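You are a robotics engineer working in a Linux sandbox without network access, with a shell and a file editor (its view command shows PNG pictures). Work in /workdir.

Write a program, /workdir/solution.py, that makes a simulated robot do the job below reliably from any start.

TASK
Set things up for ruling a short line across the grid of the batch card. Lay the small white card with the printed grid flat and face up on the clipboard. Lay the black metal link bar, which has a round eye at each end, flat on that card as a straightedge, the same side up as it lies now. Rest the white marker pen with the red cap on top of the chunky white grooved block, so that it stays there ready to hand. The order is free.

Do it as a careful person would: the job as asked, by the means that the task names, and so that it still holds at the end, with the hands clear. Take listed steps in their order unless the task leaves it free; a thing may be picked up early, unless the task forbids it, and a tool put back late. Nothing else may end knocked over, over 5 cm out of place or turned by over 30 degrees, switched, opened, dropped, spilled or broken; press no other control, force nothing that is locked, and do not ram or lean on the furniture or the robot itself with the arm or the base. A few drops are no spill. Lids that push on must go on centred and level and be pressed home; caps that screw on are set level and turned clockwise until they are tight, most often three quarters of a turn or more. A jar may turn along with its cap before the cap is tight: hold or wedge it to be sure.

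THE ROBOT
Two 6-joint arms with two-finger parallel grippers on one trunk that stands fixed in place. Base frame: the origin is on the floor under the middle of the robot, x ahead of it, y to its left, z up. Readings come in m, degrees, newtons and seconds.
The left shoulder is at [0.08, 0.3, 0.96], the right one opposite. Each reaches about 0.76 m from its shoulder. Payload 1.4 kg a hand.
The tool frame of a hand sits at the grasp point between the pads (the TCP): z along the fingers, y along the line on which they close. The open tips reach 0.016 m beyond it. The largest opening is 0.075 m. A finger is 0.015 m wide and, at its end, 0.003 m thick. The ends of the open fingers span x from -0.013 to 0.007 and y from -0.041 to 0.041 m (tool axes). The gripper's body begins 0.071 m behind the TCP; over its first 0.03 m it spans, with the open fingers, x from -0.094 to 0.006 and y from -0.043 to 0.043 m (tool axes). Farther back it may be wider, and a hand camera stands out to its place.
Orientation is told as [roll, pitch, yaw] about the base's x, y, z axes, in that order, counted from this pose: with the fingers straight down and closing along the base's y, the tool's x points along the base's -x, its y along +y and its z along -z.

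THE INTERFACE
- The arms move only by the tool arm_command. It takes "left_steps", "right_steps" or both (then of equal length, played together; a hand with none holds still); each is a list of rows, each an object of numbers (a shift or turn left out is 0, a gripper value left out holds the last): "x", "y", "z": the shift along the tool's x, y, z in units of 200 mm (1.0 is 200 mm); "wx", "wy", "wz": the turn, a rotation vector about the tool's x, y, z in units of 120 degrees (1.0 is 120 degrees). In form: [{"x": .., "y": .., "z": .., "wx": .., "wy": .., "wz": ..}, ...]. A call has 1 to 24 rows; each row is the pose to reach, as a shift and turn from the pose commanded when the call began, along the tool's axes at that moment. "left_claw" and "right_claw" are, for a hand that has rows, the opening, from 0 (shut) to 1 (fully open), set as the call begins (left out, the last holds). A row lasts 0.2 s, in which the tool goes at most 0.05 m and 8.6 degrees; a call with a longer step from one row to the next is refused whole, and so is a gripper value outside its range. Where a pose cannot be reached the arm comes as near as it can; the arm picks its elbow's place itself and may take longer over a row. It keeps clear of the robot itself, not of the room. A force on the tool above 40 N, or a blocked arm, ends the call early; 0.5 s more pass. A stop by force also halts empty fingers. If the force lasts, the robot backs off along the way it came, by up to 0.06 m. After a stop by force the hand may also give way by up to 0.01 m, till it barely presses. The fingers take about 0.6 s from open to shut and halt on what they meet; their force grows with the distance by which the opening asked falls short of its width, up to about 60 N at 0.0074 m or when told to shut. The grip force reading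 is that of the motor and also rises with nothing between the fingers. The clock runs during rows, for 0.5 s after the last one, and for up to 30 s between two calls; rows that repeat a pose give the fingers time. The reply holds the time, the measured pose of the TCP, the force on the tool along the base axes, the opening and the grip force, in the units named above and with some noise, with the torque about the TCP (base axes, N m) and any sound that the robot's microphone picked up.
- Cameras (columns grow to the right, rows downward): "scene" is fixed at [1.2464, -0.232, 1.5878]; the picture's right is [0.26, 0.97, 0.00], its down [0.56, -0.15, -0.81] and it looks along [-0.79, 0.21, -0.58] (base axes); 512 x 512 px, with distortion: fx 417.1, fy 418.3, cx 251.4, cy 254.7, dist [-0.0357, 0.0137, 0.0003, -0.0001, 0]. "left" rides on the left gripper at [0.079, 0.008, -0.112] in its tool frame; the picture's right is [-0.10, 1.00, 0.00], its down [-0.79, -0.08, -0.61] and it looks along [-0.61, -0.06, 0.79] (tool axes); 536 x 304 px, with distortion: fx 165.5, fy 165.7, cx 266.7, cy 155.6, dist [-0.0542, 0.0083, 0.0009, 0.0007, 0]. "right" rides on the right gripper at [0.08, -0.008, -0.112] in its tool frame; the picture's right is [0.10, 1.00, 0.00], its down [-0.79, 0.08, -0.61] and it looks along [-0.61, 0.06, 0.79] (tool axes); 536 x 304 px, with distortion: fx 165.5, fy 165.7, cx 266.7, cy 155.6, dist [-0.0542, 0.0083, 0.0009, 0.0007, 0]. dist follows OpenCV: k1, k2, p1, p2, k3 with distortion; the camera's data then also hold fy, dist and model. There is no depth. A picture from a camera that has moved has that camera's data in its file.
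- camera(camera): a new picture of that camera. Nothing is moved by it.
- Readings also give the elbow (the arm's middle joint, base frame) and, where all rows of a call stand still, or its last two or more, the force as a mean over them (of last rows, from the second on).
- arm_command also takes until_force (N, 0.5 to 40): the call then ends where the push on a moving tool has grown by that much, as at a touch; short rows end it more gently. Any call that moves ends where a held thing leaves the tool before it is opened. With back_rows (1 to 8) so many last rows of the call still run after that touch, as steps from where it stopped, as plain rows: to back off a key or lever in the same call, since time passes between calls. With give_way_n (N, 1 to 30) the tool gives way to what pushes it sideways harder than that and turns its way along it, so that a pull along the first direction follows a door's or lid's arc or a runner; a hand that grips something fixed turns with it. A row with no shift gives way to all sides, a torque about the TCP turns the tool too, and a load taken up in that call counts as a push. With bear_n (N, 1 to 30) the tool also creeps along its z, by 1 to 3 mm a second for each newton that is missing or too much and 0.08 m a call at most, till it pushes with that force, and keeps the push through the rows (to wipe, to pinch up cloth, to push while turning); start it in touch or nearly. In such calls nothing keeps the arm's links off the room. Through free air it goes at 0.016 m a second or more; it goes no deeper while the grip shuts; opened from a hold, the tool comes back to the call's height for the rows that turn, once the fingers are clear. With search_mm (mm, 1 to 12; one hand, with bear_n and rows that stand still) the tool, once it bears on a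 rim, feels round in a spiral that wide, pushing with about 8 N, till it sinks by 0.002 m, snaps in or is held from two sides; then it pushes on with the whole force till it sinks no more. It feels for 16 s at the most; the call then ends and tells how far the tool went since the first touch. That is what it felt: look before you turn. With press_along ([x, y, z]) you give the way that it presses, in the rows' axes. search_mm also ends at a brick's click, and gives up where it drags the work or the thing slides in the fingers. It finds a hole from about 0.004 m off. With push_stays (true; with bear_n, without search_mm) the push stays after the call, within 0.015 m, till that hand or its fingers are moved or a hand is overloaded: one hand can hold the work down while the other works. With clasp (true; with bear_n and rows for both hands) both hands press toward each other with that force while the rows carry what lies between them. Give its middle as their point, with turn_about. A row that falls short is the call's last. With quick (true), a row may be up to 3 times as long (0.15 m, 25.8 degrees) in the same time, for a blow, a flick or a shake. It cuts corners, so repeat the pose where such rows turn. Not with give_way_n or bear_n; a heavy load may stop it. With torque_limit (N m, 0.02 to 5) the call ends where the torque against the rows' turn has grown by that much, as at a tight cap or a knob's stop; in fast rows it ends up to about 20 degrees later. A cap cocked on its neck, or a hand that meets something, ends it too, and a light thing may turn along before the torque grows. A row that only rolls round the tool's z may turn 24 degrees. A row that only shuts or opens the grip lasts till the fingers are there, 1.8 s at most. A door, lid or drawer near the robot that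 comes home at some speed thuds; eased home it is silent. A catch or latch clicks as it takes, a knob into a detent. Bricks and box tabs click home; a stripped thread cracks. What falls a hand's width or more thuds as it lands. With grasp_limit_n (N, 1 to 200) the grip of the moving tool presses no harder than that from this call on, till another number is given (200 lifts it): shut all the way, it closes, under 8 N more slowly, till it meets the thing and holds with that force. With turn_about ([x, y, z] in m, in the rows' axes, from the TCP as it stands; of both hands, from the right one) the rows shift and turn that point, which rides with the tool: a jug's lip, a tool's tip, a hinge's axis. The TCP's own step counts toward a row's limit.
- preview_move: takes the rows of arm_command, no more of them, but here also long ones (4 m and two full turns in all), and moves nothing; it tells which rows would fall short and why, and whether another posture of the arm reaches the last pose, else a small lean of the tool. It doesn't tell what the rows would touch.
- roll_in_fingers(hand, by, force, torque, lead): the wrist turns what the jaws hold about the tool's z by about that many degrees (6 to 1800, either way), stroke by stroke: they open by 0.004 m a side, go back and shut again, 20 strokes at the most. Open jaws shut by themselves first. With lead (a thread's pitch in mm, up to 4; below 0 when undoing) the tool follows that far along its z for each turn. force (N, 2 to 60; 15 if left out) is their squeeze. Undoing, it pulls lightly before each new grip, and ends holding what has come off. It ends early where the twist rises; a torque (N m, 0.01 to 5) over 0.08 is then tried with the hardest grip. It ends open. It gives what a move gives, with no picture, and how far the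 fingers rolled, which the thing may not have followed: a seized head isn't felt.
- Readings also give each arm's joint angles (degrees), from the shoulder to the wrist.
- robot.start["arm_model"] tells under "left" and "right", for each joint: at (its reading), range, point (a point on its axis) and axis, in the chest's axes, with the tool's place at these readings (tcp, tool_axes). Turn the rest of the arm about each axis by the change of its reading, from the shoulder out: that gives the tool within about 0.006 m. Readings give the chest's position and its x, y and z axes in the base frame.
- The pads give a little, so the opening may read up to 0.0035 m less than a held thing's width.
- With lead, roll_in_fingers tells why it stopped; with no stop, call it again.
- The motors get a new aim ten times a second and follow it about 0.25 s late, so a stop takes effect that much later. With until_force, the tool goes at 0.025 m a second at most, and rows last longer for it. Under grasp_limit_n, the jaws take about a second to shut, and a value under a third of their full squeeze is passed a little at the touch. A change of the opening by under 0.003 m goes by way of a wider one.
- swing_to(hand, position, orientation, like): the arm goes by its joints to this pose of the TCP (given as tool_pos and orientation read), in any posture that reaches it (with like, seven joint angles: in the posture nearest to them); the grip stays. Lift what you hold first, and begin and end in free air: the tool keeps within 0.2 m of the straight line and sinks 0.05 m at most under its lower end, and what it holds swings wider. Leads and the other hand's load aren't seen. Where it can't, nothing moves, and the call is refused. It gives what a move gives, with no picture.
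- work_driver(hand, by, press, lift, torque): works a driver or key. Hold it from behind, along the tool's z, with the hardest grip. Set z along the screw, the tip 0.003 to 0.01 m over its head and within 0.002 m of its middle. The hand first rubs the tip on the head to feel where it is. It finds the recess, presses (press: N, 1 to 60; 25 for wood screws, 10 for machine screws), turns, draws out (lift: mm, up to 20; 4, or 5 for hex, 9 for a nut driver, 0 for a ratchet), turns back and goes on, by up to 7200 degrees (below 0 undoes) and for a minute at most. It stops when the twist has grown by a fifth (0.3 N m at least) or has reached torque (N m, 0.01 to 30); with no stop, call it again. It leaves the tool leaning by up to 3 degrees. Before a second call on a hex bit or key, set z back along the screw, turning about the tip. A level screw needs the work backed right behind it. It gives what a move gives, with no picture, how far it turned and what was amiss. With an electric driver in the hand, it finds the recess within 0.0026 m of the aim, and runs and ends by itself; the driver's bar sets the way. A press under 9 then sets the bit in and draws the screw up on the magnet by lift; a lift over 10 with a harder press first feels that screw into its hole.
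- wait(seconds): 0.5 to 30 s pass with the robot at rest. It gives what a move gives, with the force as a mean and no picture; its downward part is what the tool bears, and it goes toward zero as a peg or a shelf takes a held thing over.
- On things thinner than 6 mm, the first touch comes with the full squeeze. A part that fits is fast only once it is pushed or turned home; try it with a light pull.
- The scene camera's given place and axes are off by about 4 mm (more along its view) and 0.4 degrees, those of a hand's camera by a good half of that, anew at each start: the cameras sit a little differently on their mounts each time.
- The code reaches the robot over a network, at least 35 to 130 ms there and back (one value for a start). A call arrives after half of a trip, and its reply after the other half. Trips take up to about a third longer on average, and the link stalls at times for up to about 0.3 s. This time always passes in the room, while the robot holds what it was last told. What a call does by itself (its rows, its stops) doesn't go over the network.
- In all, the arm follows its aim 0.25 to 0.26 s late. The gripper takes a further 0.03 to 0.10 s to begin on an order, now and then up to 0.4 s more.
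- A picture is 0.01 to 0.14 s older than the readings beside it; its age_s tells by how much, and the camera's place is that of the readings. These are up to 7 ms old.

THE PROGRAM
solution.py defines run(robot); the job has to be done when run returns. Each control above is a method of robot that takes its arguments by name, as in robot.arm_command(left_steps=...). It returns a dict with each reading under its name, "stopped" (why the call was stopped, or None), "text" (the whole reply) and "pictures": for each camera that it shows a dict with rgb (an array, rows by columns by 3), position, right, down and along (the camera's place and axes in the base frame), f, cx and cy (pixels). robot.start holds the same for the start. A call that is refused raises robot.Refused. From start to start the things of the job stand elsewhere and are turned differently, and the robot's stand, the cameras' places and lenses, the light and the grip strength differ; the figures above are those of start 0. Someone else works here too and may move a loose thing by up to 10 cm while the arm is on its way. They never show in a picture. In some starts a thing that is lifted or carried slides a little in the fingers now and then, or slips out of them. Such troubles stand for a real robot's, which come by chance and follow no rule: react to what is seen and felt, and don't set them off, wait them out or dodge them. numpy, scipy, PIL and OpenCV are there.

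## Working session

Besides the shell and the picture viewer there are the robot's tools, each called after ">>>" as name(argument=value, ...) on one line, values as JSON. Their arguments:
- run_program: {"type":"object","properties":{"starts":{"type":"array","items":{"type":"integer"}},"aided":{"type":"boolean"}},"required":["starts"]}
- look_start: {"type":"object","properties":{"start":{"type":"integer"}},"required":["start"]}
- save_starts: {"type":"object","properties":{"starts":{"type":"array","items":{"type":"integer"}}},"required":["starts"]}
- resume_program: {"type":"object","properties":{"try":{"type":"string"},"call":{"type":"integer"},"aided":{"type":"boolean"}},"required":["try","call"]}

Start 0 reads:
time_s: 0.0
left_tool_pos: [0.3979, 0.3009, 0.8852]
left_orientation: [0.3, -0.2, -0.4]
left_ft_force: [-0.1, -1.2, -0.3]
left_wrist_torque: [0.01, 0.01, 0.0]
left_width: 0.0753
left_finger_force: 0.1
left_joint angles: [0.1, 26.7, 0.0, 93.2, 59.9, 90.3, -0.3]
left_elbow: [0.1986, 0.2965, 1.1965]
right_tool_pos: [0.3555, -0.5077, 0.8894]
right_orientation: [-0.8, -0.9, -0.1]
right_ft_force: [-0.9, 0.5, 1.4]
right_wrist_torque: [-0.01, -0.04, 0.03]
right_width: 0.0751
right_finger_force: 0.0
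right_joint angles: [-31.4, 29.0, 0.0, 88.5, 61.2, 90.2, -31.3]
right_elbow: [0.186, -0.3761, 1.1899]
chest position: [-0.0, -0.0001, 0.9599]
chest axes: [[1.0, 0.0, 0.0], [0.0, 1.0, 0.0], [0.0, 0.0, 1.0]]
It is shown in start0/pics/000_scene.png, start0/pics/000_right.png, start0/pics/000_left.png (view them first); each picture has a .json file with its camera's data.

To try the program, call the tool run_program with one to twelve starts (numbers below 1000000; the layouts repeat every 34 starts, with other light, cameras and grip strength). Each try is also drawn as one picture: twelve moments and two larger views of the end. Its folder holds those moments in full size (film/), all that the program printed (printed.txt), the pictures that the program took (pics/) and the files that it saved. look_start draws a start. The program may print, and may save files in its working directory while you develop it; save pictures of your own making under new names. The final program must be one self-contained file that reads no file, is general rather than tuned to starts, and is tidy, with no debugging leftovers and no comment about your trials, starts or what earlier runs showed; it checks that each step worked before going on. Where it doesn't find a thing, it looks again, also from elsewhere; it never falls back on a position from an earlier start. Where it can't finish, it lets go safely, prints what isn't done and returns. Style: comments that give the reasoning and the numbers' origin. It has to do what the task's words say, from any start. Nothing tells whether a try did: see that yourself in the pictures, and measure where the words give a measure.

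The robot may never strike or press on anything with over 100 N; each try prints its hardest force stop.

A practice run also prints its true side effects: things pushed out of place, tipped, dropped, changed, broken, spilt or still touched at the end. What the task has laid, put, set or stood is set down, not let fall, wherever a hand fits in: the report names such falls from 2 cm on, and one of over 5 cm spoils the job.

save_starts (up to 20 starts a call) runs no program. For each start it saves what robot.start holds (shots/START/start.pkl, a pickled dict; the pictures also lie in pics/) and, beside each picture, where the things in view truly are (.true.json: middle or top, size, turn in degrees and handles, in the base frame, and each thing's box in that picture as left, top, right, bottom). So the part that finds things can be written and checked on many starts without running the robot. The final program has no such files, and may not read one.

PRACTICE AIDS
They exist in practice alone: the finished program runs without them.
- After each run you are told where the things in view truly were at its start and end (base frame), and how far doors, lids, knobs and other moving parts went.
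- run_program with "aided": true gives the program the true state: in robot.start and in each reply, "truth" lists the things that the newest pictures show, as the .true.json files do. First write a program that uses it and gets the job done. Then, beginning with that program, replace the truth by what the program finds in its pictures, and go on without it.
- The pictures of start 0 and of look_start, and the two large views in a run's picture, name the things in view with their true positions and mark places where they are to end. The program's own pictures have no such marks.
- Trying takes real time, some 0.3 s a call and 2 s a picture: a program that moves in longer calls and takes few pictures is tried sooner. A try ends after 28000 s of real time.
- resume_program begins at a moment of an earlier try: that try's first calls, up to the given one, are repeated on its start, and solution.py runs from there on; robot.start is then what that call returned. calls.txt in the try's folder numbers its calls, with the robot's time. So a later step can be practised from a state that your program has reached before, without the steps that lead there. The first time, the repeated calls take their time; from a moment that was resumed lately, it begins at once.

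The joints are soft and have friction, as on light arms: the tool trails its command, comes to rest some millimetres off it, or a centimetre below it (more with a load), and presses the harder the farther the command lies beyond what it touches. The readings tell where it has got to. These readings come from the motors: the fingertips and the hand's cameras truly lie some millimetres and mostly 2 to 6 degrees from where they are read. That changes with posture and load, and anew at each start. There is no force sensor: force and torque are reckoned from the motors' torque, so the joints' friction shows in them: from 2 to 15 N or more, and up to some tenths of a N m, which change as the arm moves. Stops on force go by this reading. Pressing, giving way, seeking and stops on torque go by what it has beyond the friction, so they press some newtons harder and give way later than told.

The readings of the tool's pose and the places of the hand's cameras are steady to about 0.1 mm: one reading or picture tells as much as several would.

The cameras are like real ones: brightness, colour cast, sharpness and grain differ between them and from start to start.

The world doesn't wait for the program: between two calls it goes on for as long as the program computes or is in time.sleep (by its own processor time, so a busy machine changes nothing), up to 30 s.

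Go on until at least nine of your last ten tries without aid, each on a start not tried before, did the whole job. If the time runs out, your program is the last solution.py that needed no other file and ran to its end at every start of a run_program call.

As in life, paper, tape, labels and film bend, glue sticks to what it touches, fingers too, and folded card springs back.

```bash
cd /workdir; ls -laR . | head -50; cat start0/pics/*.json; nproc; free -g; python3 -c "import cv2, scipy, numpy; print(cv2.__version__, scipy.__version__, numpy.__version__)"; pip list 2>/dev/null
```

```text
.:
total 16
drwxr-xr-x  4 agent agent 4096 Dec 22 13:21 .
drwxr-xr-x 22 root  root  4096 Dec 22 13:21 ..
drwxr-xr-x  2 agent agent 4096 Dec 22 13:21 pics
drwxr-xr-x  3 agent agent 4096 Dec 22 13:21 start0

./pics:
total 8
drwxr-xr-x 2 agent agent 4096 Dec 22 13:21 .
drwxr-xr-x 4 agent agent 4096 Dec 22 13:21 ..

./start0:
total 12
drwxr-xr-x 3 agent agent 4096 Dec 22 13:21 .
drwxr-xr-x 4 agent agent 4096 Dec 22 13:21 ..
drwxr-xr-x 2 agent agent 4096 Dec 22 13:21 pics

./start0/pics:
total 848
drwxr-xr-x 2 agent agent   4096 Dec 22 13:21 .
drwxr-xr-x 3 agent agent   4096 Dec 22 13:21 ..
-rw-r--r-- 1 agent agent    275 Jan  1  1970 000_left.json
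-rw-r--r-- 1 agent agent 220252 Jan  1  1970 000_left.png
-rw-r--r-- 1 agent agent    278 Jan  1  1970 000_right.json
-rw-r--r-- 1 agent agent 225935 Jan  1  1970 000_right.png
-rw-r--r-- 1 agent agent    276 Jan  1  1970 000_scene.json
-rw-r--r-- 1 agent agent 396095 Jan  1  1970 000_scene.png
{"position": [0.3186, 0.3073, 0.9967], "right": [0.1018, 0.9948, 0.0073], "down": [0.784, -0.0847, 0.615], "along": [0.6123, -0.0568, -0.7885], "f": 165.5, "cx": 266.7, "cy": 155.6, "fy": 165.7, "dist": [-0.0542, 0.0083, 0.0009, 0.0007, 0], "model": "radial", "age_s": 0.017}{"position": [0.2737, -0.5138, 1.0001], "right": [-0.0969, 0.9952, -0.0136], "down": [0.7764, 0.0842, 0.6246], "along": [0.6227, 0.0499, -0.7808], "f": 165.5, "cx": 266.7, "cy": 155.6, "fy": 165.7, "dist": [-0.0542, 0.0083, 0.0009, 0.0007, 0], "model": "radial", "age_s": 0.043}{"position": [1.2464, -0.232, 1.5878], "right": [0.2612, 0.9653, 0.0], "down": [0.5611, -0.1518, -0.8137], "along": [-0.7855, 0.2125, -0.5813], "f": 417.1, "cx": 251.4, "cy": 254.7, "fy": 418.3, "dist": [-0.0357, 0.0137, 0.0003, -0.0001, 0], "model": "radial", "age_s": 0.025}2
               total        used        free      shared  buff/cache   available
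Mem:               3           0           3           0           0           3
Swap:              0           0           0
4.12.0 1.16.1 2.3.5
```

View /workdir/start0/pics/000_scene.png

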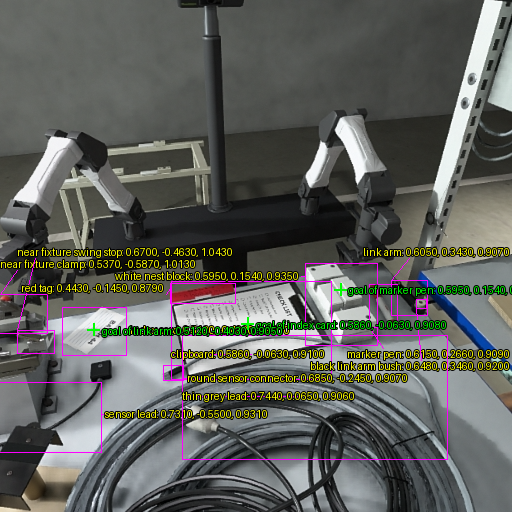

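View /workdir/start0/pics/000_right.png

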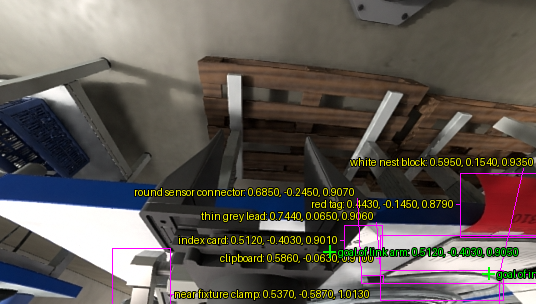

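View /workdir/start0/pics/000_left.png

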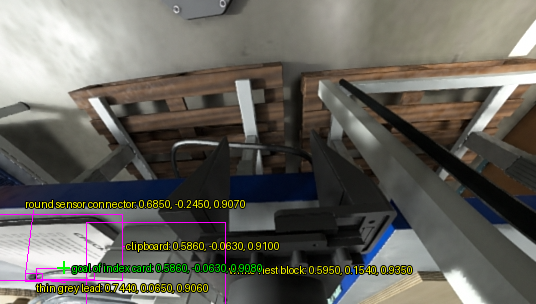

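>>> save_starts(starts=[0,1,2,3,4,5,6,7,8,9,10,11,12,13,14,15,16,17,18,19])

```text
shots/0: start.pkl, pics/000_scene.true.json, pics/000_right.true.json, pics/000_left.true.json
shots/1: start.pkl, pics/000_scene.true.json, pics/000_right.true.json, pics/000_left.true.json
shots/2: start.pkl, pics/000_scene.true.json, pics/000_right.true.json, pics/000_left.true.json
shots/3: start.pkl, pics/000_scene.true.json, pics/000_right.true.json, pics/000_left.true.json
shots/4: start.pkl, pics/000_scene.true.json, pics/000_right.true.json, pics/000_left.true.json
shots/5: start.pkl, pics/000_scene.true.json, pics/000_right.true.json, pics/000_left.true.json
shots/6: start.pkl, pics/000_scene.true.json, pics/000_right.true.json, pics/000_left.true.json
shots/7: start.pkl, pics/000_scene.true.json, pics/000_right.true.json, pics/000_left.true.json
shots/8: start.pkl, pics/000_scene.true.json, pics/000_right.true.json, pics/000_left.true.json
shots/9: start.pkl, pics/000_scene.true.json, pics/000_right.true.json, pics/000_left.true.json
shots/10: start.pkl, pics/000_scene.true.json, pics/000_right.true.json, pics/000_left.true.json
shots/11: start.pkl, pics/000_scene.true.json, pics/000_right.true.json, pics/000_left.true.json
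shots/12: start.pkl, pics/000_scene.true.json, pics/000_right.true.json, pics/000_left.true.json
shots/13: start.pkl, pics/000_scene.true.json, pics/000_right.true.json, pics/000_left.true.json
shots/14: start.pkl, pics/000_scene.true.json, pics/000_right.true.json, pics/000_left.true.json
shots/15: start.pkl, pics/000_scene.true.json, pics/000_right.true.json, pics/000_left.true.json
shots/16: start.pkl, pics/000_scene.true.json, pics/000_right.true.json, pics/000_left.true.json
shots/17: start.pkl, pics/000_scene.true.json, pics/000_right.true.json, pics/000_left.true.json
shots/18: start.pkl, pics/000_scene.true.json, pics/000_right.true.json, pics/000_left.true.json
shots/19: start.pkl, pics/000_scene.true.json, pics/000_right.true.json, pics/000_left.true.json
```

```bash
cd /workdir; ls shots shots/0 shots/0/pics; cat shots/0/pics/*scene*.true.json
```

```text
shots:
0
1
10
11
12
13
14
15
16
17
18
19
2
3
4
5
6
7
8
9

shots/0:
pics
start.pkl

shots/0/pics:
000_left.json
000_left.png
000_left.true.json
000_right.json
000_right.png
000_right.true.json
000_scene.json
000_scene.png
000_scene.true.json
{"time_s": 0.0, "things": [{"name": "index card", "centre": [0.512, -0.403, 0.901], "size": [0.127, 0.076, 0.002], "yaw": -42.0, "tilt": 0, "foot_top_z": [0.9, 0.902], "box": [62, 307, 126, 355]}, {"name": "clipboard", "centre": [0.586, -0.063, 0.91], "size": [0.228, 0.32, 0.018], "yaw": 2.0, "tilt": 0, "foot_top_z": [0.9, 0.919], "box": [171, 281, 331, 379]}, {"name": "link arm", "centre": [0.605, 0.343, 0.907], "size": [0.119, 0.032, 0.014], "yaw": 4.0, "tilt": 0, "foot_top_z": [0.9, 0.914], "box": [391, 280, 427, 315]}, {"name": "marker pen", "centre": [0.615, 0.266, 0.909], "size": [0.135, 0.02, 0.018], "yaw": 173.0, "tilt": 0, "foot_top_z": [0.9, 0.918], "box": [369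, 284, 397, 327]}, {"name": "white nest block", "centre": [0.595, 0.154, 0.935], "size": [0.214, 0.08, 0.071], "yaw": 0.0, "tilt": 0, "foot_top_z": [0.9, 0.971], "box": [305, 263, 377, 345]}, {"name": "near fixture clamp", "centre": [0.537, -0.587, 1.013], "handles": [[0.507, -0.639, 1.044]], "moves": "turns", "axis": [0.0, -1.0, 0.0], "pivot": [0.508, -0.643, 0.942], "now": 31.0, "shut_open": [0.0, 95.0], "box": [-12, 294, 47, 333]}, {"name": "black link arm bush", "centre": [0.648, 0.346, 0.92], "moves": "slides", "axis": [0.0, 0.0, -1.0], "now": 0.0, "shut_open": [0.0, 0.01], "box": [416, 299, 426, 308]}, {"name": "near fixture swing stop", "centre": [0.67, -0.463, 1.043], "handles": [[0.674, -0.475, 1.066]], "moves": "turns", "axis": [-0.35, 0.0, 0.94], "pivot": [0.681, -0.475, 1.03], "now": -90.0, "shut_open": [-90.0, 0.0], "box": [17, 330, 54, 353]}, {"name": "red tag", "centre": [0.443, -0.145, 0.879], "size": [0.094, 0.16, 0.047], "yaw": 0.0, "tilt": 0, "foot_top_z": [0.856, 0.903], "box": [170, 283, 235, 303]}, {"name": "sensor lead", "centre": [0.731, -0.55, 0.931], "corners": [[0.704, -0.406, 0.904], [0.674, -0.389, 0.907], [0.689, -0.665, 1.013], [0.73, -0.651, 0.96]], "top_z": 1.018, "box": [-12, 382, 101, 452]}, {"name": "thin grey lead", "centre": [0.744, 0.065, 0.906], "corners": [[0.836, 0.229, 0.903], [0.644, -0.117, 0.908], [0.679, -0.224, 0.908], [0.98, 0.178, 0.904]], "top_z": 0.908, "box": [182, 335, 447, 459]}, {"name": "round sensor connector", "centre": [0.685, -0.245, 0.907], "size": [0.019, 0.042, 0.014], "yaw": 9.0, "tilt": 4, "foot_top_z": [0.9, 0.915], "box": [163, 365, 183, 380]}]}
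```

>>> save_starts(starts=[20,21,22,23,24,25,26,27,28,29,30,31,32,33,34,35,36,37,38,39])

```text
shots/20: start.pkl, pics/000_scene.true.json, pics/000_right.true.json, pics/000_left.true.json
shots/21: start.pkl, pics/000_scene.true.json, pics/000_right.true.json, pics/000_left.true.json
shots/22: start.pkl, pics/000_scene.true.json, pics/000_right.true.json, pics/000_left.true.json
shots/23: start.pkl, pics/000_scene.true.json, pics/000_right.true.json, pics/000_left.true.json
shots/24: start.pkl, pics/000_scene.true.json, pics/000_right.true.json, pics/000_left.true.json
shots/25: start.pkl, pics/000_scene.true.json, pics/000_right.true.json, pics/000_left.true.json
shots/26: start.pkl, pics/000_scene.true.json, pics/000_right.true.json, pics/000_left.true.json
shots/27: start.pkl, pics/000_scene.true.json, pics/000_right.true.json, pics/000_left.true.json
shots/28: start.pkl, pics/000_scene.true.json, pics/000_right.true.json, pics/000_left.true.json
shots/29: start.pkl, pics/000_scene.true.json, pics/000_right.true.json, pics/000_left.true.json
shots/30: start.pkl, pics/000_scene.true.json, pics/000_right.true.json, pics/000_left.true.json
shots/31: start.pkl, pics/000_scene.true.json, pics/000_right.true.json, pics/000_left.true.json
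shots/32: start.pkl, pics/000_scene.true.json, pics/000_right.true.json, pics/000_left.true.json
shots/33: start.pkl, pics/000_scene.true.json, pics/000_right.true.json, pics/000_left.true.json
shots/34: start.pkl, pics/000_scene.true.json, pics/000_right.true.json, pics/000_left.true.json
shots/35: start.pkl, pics/000_scene.true.json, pics/000_right.true.json, pics/000_left.true.json
shots/36: start.pkl, pics/000_scene.true.json, pics/000_right.true.json, pics/000_left.true.json
shots/37: start.pkl, pics/000_scene.true.json, pics/000_right.true.json, pics/000_left.true.json
shots/38: start.pkl, pics/000_scene.true.json, pics/000_right.true.json, pics/000_left.true.json
shots/39: start.pkl, pics/000_scene.true.json, pics/000_right.true.json, pics/000_left.true.json
```

```bash
cd /workdir; cat > t.py <<'E'
import json,pickle,numpy as np
d=pickle.load(open('shots/0/start.pkl','rb'))
for k,v in d.items():
    if k=='pictures':
        for c,p in v.items(): print(c,{a:(b if a!='rgb' else b.shape) for a,b in p.items()})
    else: print(k,v)
for s in range(40):
    t=json.load(open(f'shots/{s}/pics/000_scene.true.json'))['things']
    d=pickle.load(open(f'shots/{s}/start.pkl','rb'))
    print(s,d['left_tool_pos'],d['right_tool_pos'],d['chest position'],d['pictures']['scene']['position'],d['pictures']['scene']['f'])
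    print('    ',' | '.join(f"{x['name'][:6]} {x['centre']} {x['yaw']}" for x in t if x['name'] in('index card','clipboard','link arm','marker pen','white nest block')))
E
python3 t.py
```

```text
stopped None
text time_s: 0.0
left_tool_pos: [0.3979, 0.3009, 0.8852]
left_orientation: [0.3, -0.2, -0.4]
left_ft_force: [-0.1, -1.2, -0.3]
left_wrist_torque: [0.01, 0.01, 0.0]
left_width: 0.0753
left_finger_force: 0.1
left_joint angles: [0.1, 26.7, 0.0, 93.2, 59.9, 90.3, -0.3]
left_elbow: [0.1986, 0.2965, 1.1965]
right_tool_pos: [0.3555, -0.5077, 0.8894]
right_orientation: [-0.8, -0.9, -0.1]
right_ft_force: [-0.9, 0.5, 1.4]
right_wrist_torque: [-0.01, -0.04, 0.03]
right_width: 0.0751
right_finger_force: 0.0
right_joint angles: [-31.4, 29.0, 0.0, 88.5, 61.2, 90.2, -31.3]
right_elbow: [0.186, -0.3761, 1.1899]
chest position: [-0.0, -0.0001, 0.9599]
chest axes: [[1.0, 0.0, 0.0], [0.0, 1.0, 0.0], [0.0, 0.0, 1.0]]
time_s 0.0
left_tool_pos [0.3979, 0.3009, 0.8852]
left_orientation [0.3, -0.2, -0.4]
left_ft_force [-0.1, -1.2, -0.3]
left_wrist_torque [0.01, 0.01, 0.0]
left_width 0.0753
left_finger_force 0.1
left_joint angles [0.1, 26.7, 0.0, 93.2, 59.9, 90.3, -0.3]
left_elbow [0.1986, 0.2965, 1.1965]
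right_tool_pos [0.3555, -0.5077, 0.8894]
right_orientation [-0.8, -0.9, -0.1]
right_ft_force [-0.9, 0.5, 1.4]
right_wrist_torque [-0.01, -0.04, 0.03]
right_width 0.0751
right_finger_force 0.0
right_joint angles [-31.4, 29.0, 0.0, 88.5, 61.2, 90.2, -31.3]
right_elbow [0.186, -0.3761, 1.1899]
chest position [-0.0, -0.0001, 0.9599]
chest axes [[1.0, 0.0, 0.0], [0.0, 1.0, 0.0], [0.0, 0.0, 1.0]]
scene {'position': array([ 1.2464, -0.232 ,  1.5878]), 'right': array([0.2612, 0.9653, 0.    ]), 'down': array([ 0.5611, -0.1518, -0.8137]), 'along': array([-0.7855,  0.2125, -0.5813]), 'f': 417.1, 'cx': 251.4, 'cy': 254.7, 'fy': 418.3, 'dist': array([-0.0357,  0.0137,  0.0003, -0.0001,  0.    ]), 'model': 'radial', 'age_s': 0.025, 'rgb': (512, 512, 3)}
right {'position': array([ 0.2737, -0.5138,  1.0001]), 'right': array([-0.0969,  0.9952, -0.0136]), 'down': array([0.7764, 0.0842, 0.6246]), 'along': array([ 0.6227,  0.0499, -0.7808]), 'f': 165.5, 'cx': 266.7, 'cy': 155.6, 'fy': 165.7, 'dist': array([-0.0542,  0.0083,  0.0009,  0.0007,  0.    ]), 'model': 'radial', 'age_s': 0.043, 'rgb': (304, 536, 3)}
left {'position': array([0.3186, 0.3073, 0.9967]), 'right': array([0.1018, 0.9948, 0.0073]), 'down': array([ 0.784 , -0.0847,  0.615 ]), 'along': array([ 0.6123, -0.0568, -0.7885]), 'f': 165.5, 'cx': 266.7, 'cy': 155.6, 'fy': 165.7, 'dist': array([-0.0542,  0.0083,  0.0009,  0.0007,  0.    ]), 'model': 'radial', 'age_s': 0.017, 'rgb': (304, 536, 3)}
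arm_model {'left': {'at': [0.09, 26.74, 0.0, 93.15, 59.92, 90.34, -0.29], 'range': [[-148.0, 173.0], [-88.0, 118.0], [0.0, 0.0], [2.0, 175.0], [-88.0, 88.0], [2.0, 178.0], [-118.0, 118.0]], 'point': [[0.06, 0.3, -0.0409], [0.08, 0.2999, 0.0], [0.08, 0.2999, 0.0], [0.1988, 0.2998, 0.2358], [0.4411, 0.2994, 0.1657], [0.4808, 0.2993, 0.0918], [0.4415, 0.2996, 0.0564]], 'axis': [[0.0, 0.0, -1.0], [0.0016, 1.0, 0.0], [0.0, 0.0, 0.0], [0.0016, 1.0, 0.0], [0.0016, 1.0, 0.0], [1.0, -0.0016, 0.0034], [-0.0034, -0.0059, 1.0]], 'slides': [False, False, False, False, False, False, False], 'tcp': [0.3979, 0.3007, -0.0747], 'tool_axes': [[-1.0, 0.0066, -0.0033], [0.0066, 1.0, 0.0059], [0.0034, 0.0059, -1.0]]}, 'right': {'at': [-31.4, 29.05, 0.0, 88.54, 61.23, 90.16, -31.26], 'range': [[-148.0, 173.0], [-88.0, 118.0], [0.0, 0.0], [2.0, 175.0], [-88.0, 88.0], [2.0, 178.0], [-118.0, 118.0]], 'point': [[0.06, -0.3, -0.0409], [0.0771, -0.3104, 0.0], [0.0771, -0.3104, 0.0], [0.1865, -0.3772, 0.2308], [0.3956, -0.5048, 0.1705], [0.4306, -0.5262, 0.0973], [0.3974, -0.5061, 0.0612]], 'axis': [[0.0, 0.0, 1.0], [0.521, 0.8536, 0.0], [0.0, 0.0, 0.0], [0.521, 0.8536, 0.0], [0.521, 0.8536, 0.0], [-0.8534, 0.5209, -0.0206], [0.0161, -0.0131, -0.9998]], 'slides': [False, False, False, False, False, False, False], 'tcp': [0.3555, -0.5077, -0.0705], 'tool_axes': [[-0.9999, 0.0023, -0.0162], [0.0025, 0.9999, -0.0131], [0.0161, -0.0131, -0.9998]]}}
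0 [0.3979, 0.3009, 0.8852] [0.3555, -0.5077, 0.8894] [-0.0, -0.0001, 0.9599] [ 1.2464 -0.232   1.5878] 417.1
     index  [0.512, -0.403, 0.901] -42.0 | clipbo [0.586, -0.063, 0.91] 2.0 | link a [0.605, 0.343, 0.907] 4.0 | marker [0.615, 0.266, 0.909] 173.0 | white  [0.595, 0.154, 0.935] 0.0
1 [0.3994, 0.303, 0.886] [0.3973, -0.2993, 0.8854] [-0.0001, -0.0, 0.9599] [0.791  0.5828 1.7633] 447.6
     index  [0.591, -0.263, 0.901] -143.0 | clipbo [0.636, 0.037, 0.91] 2.0 | link a [0.666, 0.434, 0.907] 12.0 | marker [0.57, 0.341, 0.909] -4.0 | white  [0.645, 0.254, 0.935] 0.0
2 [0.3983, 0.3024, 0.8855] [0.3975, -0.2969, 0.8845] [0.0001, 0.0, 0.9601] [ 0.931  -0.3851  1.7944] 409.3
     index  [0.606, -0.314, 0.901] 168.0 | clipbo [0.636, -0.013, 0.91] 2.0 | link a [0.732, 0.357, 0.907] -155.0 | marker [0.563, 0.312, 0.909] -176.0 | white  [0.645, 0.204, 0.935] 0.0
3 [0.3062, 0.2991, 0.8849] [0.3063, -0.4088, 0.8838] [-0.0, -0.0001, 0.9601] [ 0.5044 -0.7369  1.6162] 504.8
     index  [0.521, -0.278, 0.901] -53.0 | clipbo [0.555, 0.046, 0.91] 179.0 | link a [0.627, 0.421, 0.907] 175.0 | marker [0.507, 0.397, 0.909] -88.0 | white  [0.542, 0.268, 0.935] -180.0
4 [0.3061, 0.3001, 0.885] [0.2932, -0.4305, 0.8838] [-0.0001, 0.0001, 0.9601] [ 0.1996 -0.5154  1.7871] 407.3
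     index  [0.51, -0.315, 0.901] 5.0 | clipbo [0.586, -0.012, 0.91] 2.0 | link a [0.557, 0.365, 0.907] 0.0 | marker [0.517, 0.317, 0.909] -1.0 | white  [0.559, 0.217, 0.935] 176.0
5 [0.3944, 0.2977, 0.8913] [0.3573, -0.4996, 0.8861] [-0.0, 0.0, 0.96] [0.8885 0.5279 1.6574] 470.8
     index  [0.515, -0.326, 0.901] -84.0 | clipbo [0.561, -0.071, 0.91] -179.0 | link a [0.616, 0.334, 0.907] 5.0 | marker [0.559, 0.255, 0.909] 1.0 | white  [0.594, 0.166, 0.935] 172.0
6 [0.3079, 0.2986, 0.8859] [0.3953, -0.2998, 0.8853] [-0.0001, -0.0001, 0.96] [1.4879 0.4984 1.6458] 659.8
     index  [0.557, -0.265, 0.901] 176.0 | clipbo [0.585, -0.012, 0.91] 2.0 | link a [0.644, 0.381, 0.907] -2.0 | marker [0.57, 0.3, 0.909] 0.0 | white  [0.577, 0.224, 0.935] 173.0
7 [0.3966, 0.3013, 0.8852] [0.3653, -0.4881, 0.8867] [0.0, -0.0001, 0.9601] [1.0349 0.5658 1.6328] 458.6
     index  [0.567, -0.384, 0.901] -160.0 | clipbo [0.615, -0.003, 0.91] 1.0 | link a [0.726, 0.373, 0.907] -175.0 | marker [0.637, 0.313, 0.909] -179.0 | white  [0.634, 0.239, 0.935] 5.0
8 [0.3973, 0.2993, 0.8941] [0.3646, -0.489, 0.8863] [0.0001, 0.0, 0.9601] [1.176  0.3768 1.5983] 524.2
     index  [0.575, -0.338, 0.901] 32.0 | clipbo [0.636, -0.013, 0.91] 2.0 | link a [0.653, 0.348, 0.907] 5.0 | marker [0.62, 0.3, 0.909] 0.0 | white  [0.633, 0.212, 0.935] -2.0
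9 [0.3995, 0.3008, 0.887] [0.3685, -0.4844, 0.8879] [-0.0, -0.0, 0.9599] [1.0158 0.6378 1.5822] 478.2
     index  [0.578, -0.349, 0.901] 47.0 | clipbo [0.636, -0.013, 0.91] 2.0 | link a [0.562, 0.357, 0.907] 11.0 | marker [0.717, 0.363, 0.909] -138.0 | white  [0.647, 0.223, 0.935] -1.0
10 [0.305, 0.2997, 0.8872] [0.3968, -0.2972, 0.8844] [-0.0001, -0.0, 0.96] [0.0732 0.5652 1.6701] 486.9
     index  [0.588, -0.237, 0.901] 88.0 | clipbo [0.636, 0.038, 0.91] 2.0 | link a [0.672, 0.422, 0.907] 27.0 | marker [0.62, 0.35, 0.909] 0.0 | white  [0.597, 0.283, 0.935] 180.0
11 [0.3989, 0.2991, 0.8855] [0.394, -0.2975, 0.8842] [-0.0001, -0.0001, 0.96] [0.9476 0.5304 1.6841] 499.2
     index  [0.577, -0.312, 0.901] -64.0 | clipbo [0.636, -0.013, 0.91] 2.0 | link a [0.643, 0.373, 0.907] 141.0 | marker [0.62, 0.3, 0.909] 0.0 | white  [0.645, 0.204, 0.935] 0.0
12 [0.3964, 0.2994, 0.8854] [0.3976, -0.3024, 0.8843] [-0.0, -0.0001, 0.96] [1.1985 0.3416 1.5265] 499.3
     index  [0.605, -0.337, 0.901] -37.0 | clipbo [0.636, -0.063, 0.91] 2.0 | link a [0.657, 0.32, 0.907] -14.0 | marker [0.568, 0.244, 0.909] 171.0 | white  [0.645, 0.154, 0.935] 0.0
13 [0.3976, 0.2972, 0.8852] [0.3955, -0.2991, 0.8845] [0.0001, -0.0, 0.9601] [1.2679 0.33   1.491 ] 460.7
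     index  [0.594, -0.314, 0.901] 91.0 | clipbo [0.636, -0.013, 0.91] 2.0 | link a [0.578, 0.375, 0.907] 1.0 | marker [0.685, 0.339, 0.909] 68.0 | white  [0.645, 0.204, 0.935] 0.0
14 [0.3984, 0.3004, 0.8846] [0.3647, -0.4898, 0.8859] [-0.0, 0.0001, 0.96] [ 1.0972 -0.1726  1.8252] 439.2
     index  [0.554, -0.344, 0.901] 141.0 | clipbo [0.636, -0.013, 0.91] 2.0 | link a [0.569, 0.341, 0.907] 95.0 | marker [0.701, 0.311, 0.909] 172.0 | white  [0.645, 0.204, 0.935] 0.0
15 [0.3975, 0.2994, 0.8854] [0.3498, -0.5102, 0.8865] [0.0, -0.0, 0.96] [1.1869 0.2903 1.5288] 455.8
     index  [0.519, -0.43, 0.901] -30.0 | clipbo [0.586, -0.063, 0.91] 2.0 | link a [0.527, 0.312, 0.907] 171.0 | marker [0.519, 0.252, 0.909] -171.0 | white  [0.595, 0.154, 0.935] 0.0
16 [0.3064, 0.298, 0.885] [0.2932, -0.4317, 0.8851] [-0.0001, 0.0, 0.96] [0.1137 0.5045 1.744 ] 475.2
     index  [0.518, -0.308, 0.901] 78.0 | clipbo [0.586, -0.013, 0.91] 2.0 | link a [0.541, 0.374, 0.907] 168.0 | marker [0.57, 0.3, 0.909] 0.0 | white  [0.586, 0.219, 0.935] -178.0
17 [0.397, 0.3009, 0.8848] [0.3623, -0.4921, 0.8853] [-0.0001, 0.0, 0.9601] [0.1339 0.4052 1.8162] 379.5
     index  [0.569, -0.389, 0.901] 96.0 | clipbo [0.636, -0.013, 0.91] 2.0 | link a [0.744, 0.388, 0.907] 176.0 | marker [0.697, 0.307, 0.909] 166.0 | white  [0.645, 0.204, 0.935] 0.0
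18 [0.3026, 0.3002, 0.8897] [0.3691, -0.4832, 0.888] [-0.0, 0.0001, 0.96] [1.0763 0.5783 1.5612] 498.3
     index  [0.555, -0.358, 0.901] 174.0 | clipbo [0.636, -0.012, 0.91] 2.0 | link a [0.69, 0.377, 0.907] -168.0 | marker [0.596, 0.358, 0.909] -90.0 | white  [0.584, 0.218, 0.935] 2.0
19 [0.3994, 0.2994, 0.8854] [0.3466, -0.5146, 0.886] [-0.0, -0.0001, 0.96] [ 1.1322 -0.1635  1.8054] 423.6
     index  [0.576, -0.417, 0.901] -67.0 | clipbo [0.636, -0.063, 0.91] 2.0 | link a [0.583, 0.279, 0.907] -31.0 | marker [0.701, 0.29, 0.909] -79.0 | white  [0.645, 0.154, 0.935] 0.0
20 [0.3973, 0.3031, 0.8852] [0.3975, -0.3031, 0.8842] [-0.0002, 0.0001, 0.9599] [1.0383 0.6018 1.5293] 460.7
     index  [0.679, -0.301, 0.901] -87.0 | clipbo [0.686, -0.013, 0.91] 2.0 | link a [0.602, 0.39, 0.907] -10.0 | marker [0.741, 0.297, 0.909] -9.0 | white  [0.695, 0.204, 0.935] 0.0
21 [0.3052, 0.3, 0.8847] [0.3974, -0.3028, 0.8845] [-0.0001, -0.0001, 0.9599] [0.1927 0.5843 1.7231] 433.2
     index  [0.54, -0.253, 0.901] 55.0 | clipbo [0.586, 0.037, 0.91] 2.0 | link a [0.686, 0.399, 0.907] 167.0 | marker [0.529, 0.348, 0.909] 25.0 | white  [0.595, 0.254, 0.935] 0.0
22 [0.3969, 0.3027, 0.885] [0.3938, -0.2978, 0.8841] [-0.0001, -0.0001, 0.9601] [0.9882 0.6564 1.5165] 510.3
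     index  [0.621, -0.316, 0.901] 45.0 | clipbo [0.686, -0.013, 0.91] 2.0 | link a [0.62, 0.37, 0.907] -22.0 | marker [0.725, 0.33, 0.909] -86.0 | white  [0.695, 0.204, 0.935] 0.0
23 [0.3976, 0.2998, 0.8849] [0.3986, -0.299, 0.8843] [0.0001, -0.0002, 0.9601] [0.9242 0.4681 1.7099] 502.9
     index  [0.573, -0.289, 0.901] 168.0 | clipbo [0.636, -0.013, 0.91] 2.0 | link a [0.651, 0.357, 0.907] 18.0 | marker [0.598, 0.28, 0.909] -179.0 | white  [0.645, 0.204, 0.935] 0.0
24 [0.397, 0.2984, 0.8858] [0.3988, -0.2977, 0.8843] [-0.0001, 0.0001, 0.96] [ 0.8384 -0.8745  1.8122] 659.8
     index  [0.592, -0.254, 0.901] -128.0 | clipbo [0.636, 0.037, 0.91] 2.0 | link a [0.607, 0.415, 0.907] 0.0 | marker [0.586, 0.351, 0.909] 16.0 | white  [0.645, 0.254, 0.935] 0.0
25 [0.3057, 0.2995, 0.8852] [0.3009, -0.4187, 0.8838] [-0.0002, -0.0001, 0.96] [1.1842 0.4028 1.6254] 516.9
     index  [0.53, -0.31, 0.901] -108.0 | clipbo [0.586, 0.037, 0.91] 2.0 | link a [0.681, 0.409, 0.907] 49.0 | marker [0.516, 0.364, 0.909] 5.0 | white  [0.595, 0.254, 0.935] 0.0
26 [0.3969, 0.3022, 0.8857] [0.3995, -0.2977, 0.8847] [0.0, 0.0, 0.9601] [1.256  0.3631 1.4758] 469.5
     index  [0.601, -0.288, 0.901] 102.0 | clipbo [0.636, -0.013, 0.91] 2.0 | link a [0.652, 0.386, 0.907] 1.0 | marker [0.638, 0.298, 0.909] 177.0 | white  [0.645, 0.204, 0.935] 0.0
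27 [0.305, 0.3006, 0.8871] [0.366, -0.4881, 0.8875] [-0.0001, -0.0001, 0.9599] [0.0182 0.8546 1.8441] 659.8
     index  [0.608, -0.364, 0.901] 59.0 | clipbo [0.636, -0.012, 0.91] 2.0 | link a [0.546, 0.371, 0.907] 171.0 | marker [0.649, 0.307, 0.909] 178.0 | white  [0.588, 0.217, 0.935] 7.0
28 [0.3992, 0.3004, 0.8866] [0.3541, -0.5046, 0.8864] [-0.0001, -0.0001, 0.9602] [1.153  0.3966 1.5343] 506.3
     index  [0.548, -0.361, 0.901] 172.0 | clipbo [0.586, -0.063, 0.91] 2.0 | link a [0.527, 0.315, 0.907] 152.0 | marker [0.67, 0.275, 0.909] -138.0 | white  [0.595, 0.154, 0.935] 0.0
29 [0.3984, 0.3005, 0.886] [0.397, -0.2976, 0.8844] [-0.0001, -0.0, 0.96] [1.1709 0.3682 1.547 ] 529.2
     index  [0.587, -0.317, 0.901] -121.0 | clipbo [0.636, -0.063, 0.91] 2.0 | link a [0.702, 0.308, 0.907] 177.0 | marker [0.577, 0.279, 0.909] 56.0 | white  [0.645, 0.154, 0.935] 0.0
30 [0.398, 0.2996, 0.885] [0.3976, -0.2974, 0.8841] [0.0, 0.0001, 0.9601] [ 0.2516 -0.4518  1.7534] 450.2
     index  [0.624, -0.326, 0.901] 89.0 | clipbo [0.686, 0.037, 0.91] 2.0 | link a [0.59, 0.372, 0.907] 65.0 | marker [0.73, 0.342, 0.909] -6.0 | white  [0.695, 0.254, 0.935] 0.0
31 [0.3976, 0.3032, 0.8854] [0.3524, -0.5073, 0.8868] [-0.0001, 0.0001, 0.9601] [1.0551 0.5012 1.5324] 554.5
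     index  [0.538, -0.38, 0.901] -113.0 | clipbo [0.586, -0.063, 0.91] 2.0 | link a [0.509, 0.327, 0.907] -23.0 | marker [0.57, 0.25, 0.909] 0.0 | white  [0.595, 0.154, 0.935] 0.0
32 [0.3978, 0.3009, 0.8847] [0.3967, -0.302, 0.8845] [0.0001, -0.0001, 0.96] [1.078  0.3567 1.6702] 507.0
     index  [0.553, -0.286, 0.901] -9.0 | clipbo [0.636, -0.012, 0.91] 2.0 | link a [0.596, 0.374, 0.907] 0.0 | marker [0.62, 0.3, 0.909] 0.0 | white  [0.614, 0.22, 0.935] -4.0
33 [0.3981, 0.3007, 0.8858] [0.3944, -0.3009, 0.8848] [-0.0, 0.0001, 0.96] [ 0.3954 -0.6133  1.6073] 496.0
     index  [0.633, -0.254, 0.901] -177.0 | clipbo [0.686, -0.013, 0.91] 2.0 | link a [0.711, 0.375, 0.907] 146.0 | marker [0.585, 0.332, 0.909] 74.0 | white  [0.695, 0.204, 0.935] 0.0
34 [0.3984, 0.2998, 0.8857] [0.3527, -0.5067, 0.8866] [-0.0001, -0.0001, 0.96] [ 1.2475 -0.1951  1.5953] 413.3
     index  [0.512, -0.403, 0.901] -42.0 | clipbo [0.586, -0.063, 0.91] 2.0 | link a [0.605, 0.343, 0.907] 4.0 | marker [0.615, 0.266, 0.909] 173.0 | white  [0.595, 0.154, 0.935] 0.0
35 [0.3993, 0.2998, 0.8847] [0.3964, -0.3027, 0.8842] [0.0001, -0.0, 0.96] [1.1721 0.4352 1.5994] 488.8
     index  [0.591, -0.263, 0.901] -143.0 | clipbo [0.636, 0.037, 0.91] 2.0 | link a [0.666, 0.434, 0.907] 12.0 | marker [0.57, 0.341, 0.909] -4.0 | white  [0.645, 0.254, 0.935] 0.0
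36 [0.3982, 0.2973, 0.8868] [0.3977, -0.3, 0.8857] [0.0002, -0.0001, 0.96] [0.973  0.6765 1.5433] 486.8
     index  [0.606, -0.314, 0.901] 168.0 | clipbo [0.636, -0.013, 0.91] 2.0 | link a [0.732, 0.357, 0.907] -155.0 | marker [0.563, 0.312, 0.909] -176.0 | white  [0.645, 0.204, 0.935] 0.0
37 [0.3061, 0.3003, 0.8861] [0.3055, -0.4105, 0.8849] [-0.0001, -0.0, 0.96] [ 0.4322 -0.5658  1.7972] 458.3
     index  [0.521, -0.278, 0.901] -53.0 | clipbo [0.555, 0.046, 0.91] 179.0 | link a [0.627, 0.421, 0.907] 175.0 | marker [0.507, 0.397, 0.909] -88.0 | white  [0.542, 0.268, 0.935] -180.0
38 [0.3057, 0.3002, 0.8853] [0.2941, -0.4287, 0.8843] [0.0, -0.0001, 0.9601] [0.8226 0.6008 1.6548] 482.4
     index  [0.51, -0.315, 0.901] 5.0 | clipbo [0.586, -0.012, 0.91] 2.0 | link a [0.557, 0.365, 0.907] 0.0 | marker [0.517, 0.317, 0.909] -1.0 | white  [0.559, 0.217, 0.935] 176.0
39 [0.3951, 0.3001, 0.8917] [0.3575, -0.4995, 0.8865] [-0.0002, -0.0, 0.9599] [ 0.8916 -0.8546  1.9994] 659.8
     index  [0.515, -0.326, 0.901] -84.0 | clipbo [0.561, -0.071, 0.91] -179.0 | link a [0.616, 0.334, 0.907] 5.0 | marker [0.559, 0.255, 0.909] 1.0 | white  [0.594, 0.166, 0.935] 172.0
```

```bash
cd /workdir; mkdir -p v; cat > u.py <<'E'
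import json,pickle,numpy as np,cv2
def load(s):
    d=pickle.load(open(f'shots/{s}/start.pkl','rb'))
    t={x['name']:x for x in json.load(open(f'shots/{s}/pics/000_scene.true.json'))['things']}
    return d,t
def proj(p,P):
    P=np.asarray(P,float); d=P-np.asarray(p['position'])
    z=d@np.asarray(p['along']); x=d@np.asarray(p['right'])/z; y=d@np.asarray(p['down'])/z
    k1,k2,p1,p2,k3=p['dist']; r2=x*x+y*y; g=1+k1*r2+k2*r2*r2+k3*r2**3
    xd=x*g+2*p1*x*y+p2*(r2+2*x*x); yd=y*g+p1*(r2+2*y*y)+2*p2*x*y
    return np.stack([p['f']*xd+p['cx'],p['fy']*yd+p['cy']],-1)
def ortho(p,x0,x1,y0,y1,z,res):
    xs=np.arange(x1,x0,-res); ys=np.arange(y1,y0,-res)
    X,Y=np.meshgrid(xs,ys,indexing='ij')
    uv=proj(p,np.stack([X,Y,np.full_like(X,z)],-1)).astype(np.float32)
    return cv2.remap(np.asarray(p['rgb']),uv[...,0],uv[...,1],cv2.INTER_CUBIC)
def save(n,im): cv2.imwrite(n,np.ascontiguousarray(im[...,::-1]) if im.ndim==3 else im)
def tile(ims,n):
    h=max(i.shape[0] for i in ims); w=max(i.shape[1] for i in ims)
    ims=[np.pad(i,((0,h-i.shape[0]),(0,w-i.shape[1]),(0,0))) for i in ims]
    while len(ims)%n: ims.append(ims[0]*0)
    return np.vstack([np.hstack(ims[i:i+n]) for i in range(0,len(ims),n)])
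E
python3 -c "
from u import *
save('v/a.png',tile([load(s)[0]['pictures']['scene']['rgb'] for s in range(12)],4))
save('v/b.png',cv2.resize(load(31)[0]['pictures']['scene']['rgb'],None,fx=3,fy=3,interpolation=cv2.INTER_CUBIC))
save('v/c.png',cv2.resize(load(3)[0]['pictures']['scene']['rgb'],None,fx=3,fy=3,interpolation=cv2.INTER_CUBIC))
"
```

```text
(no output)
```

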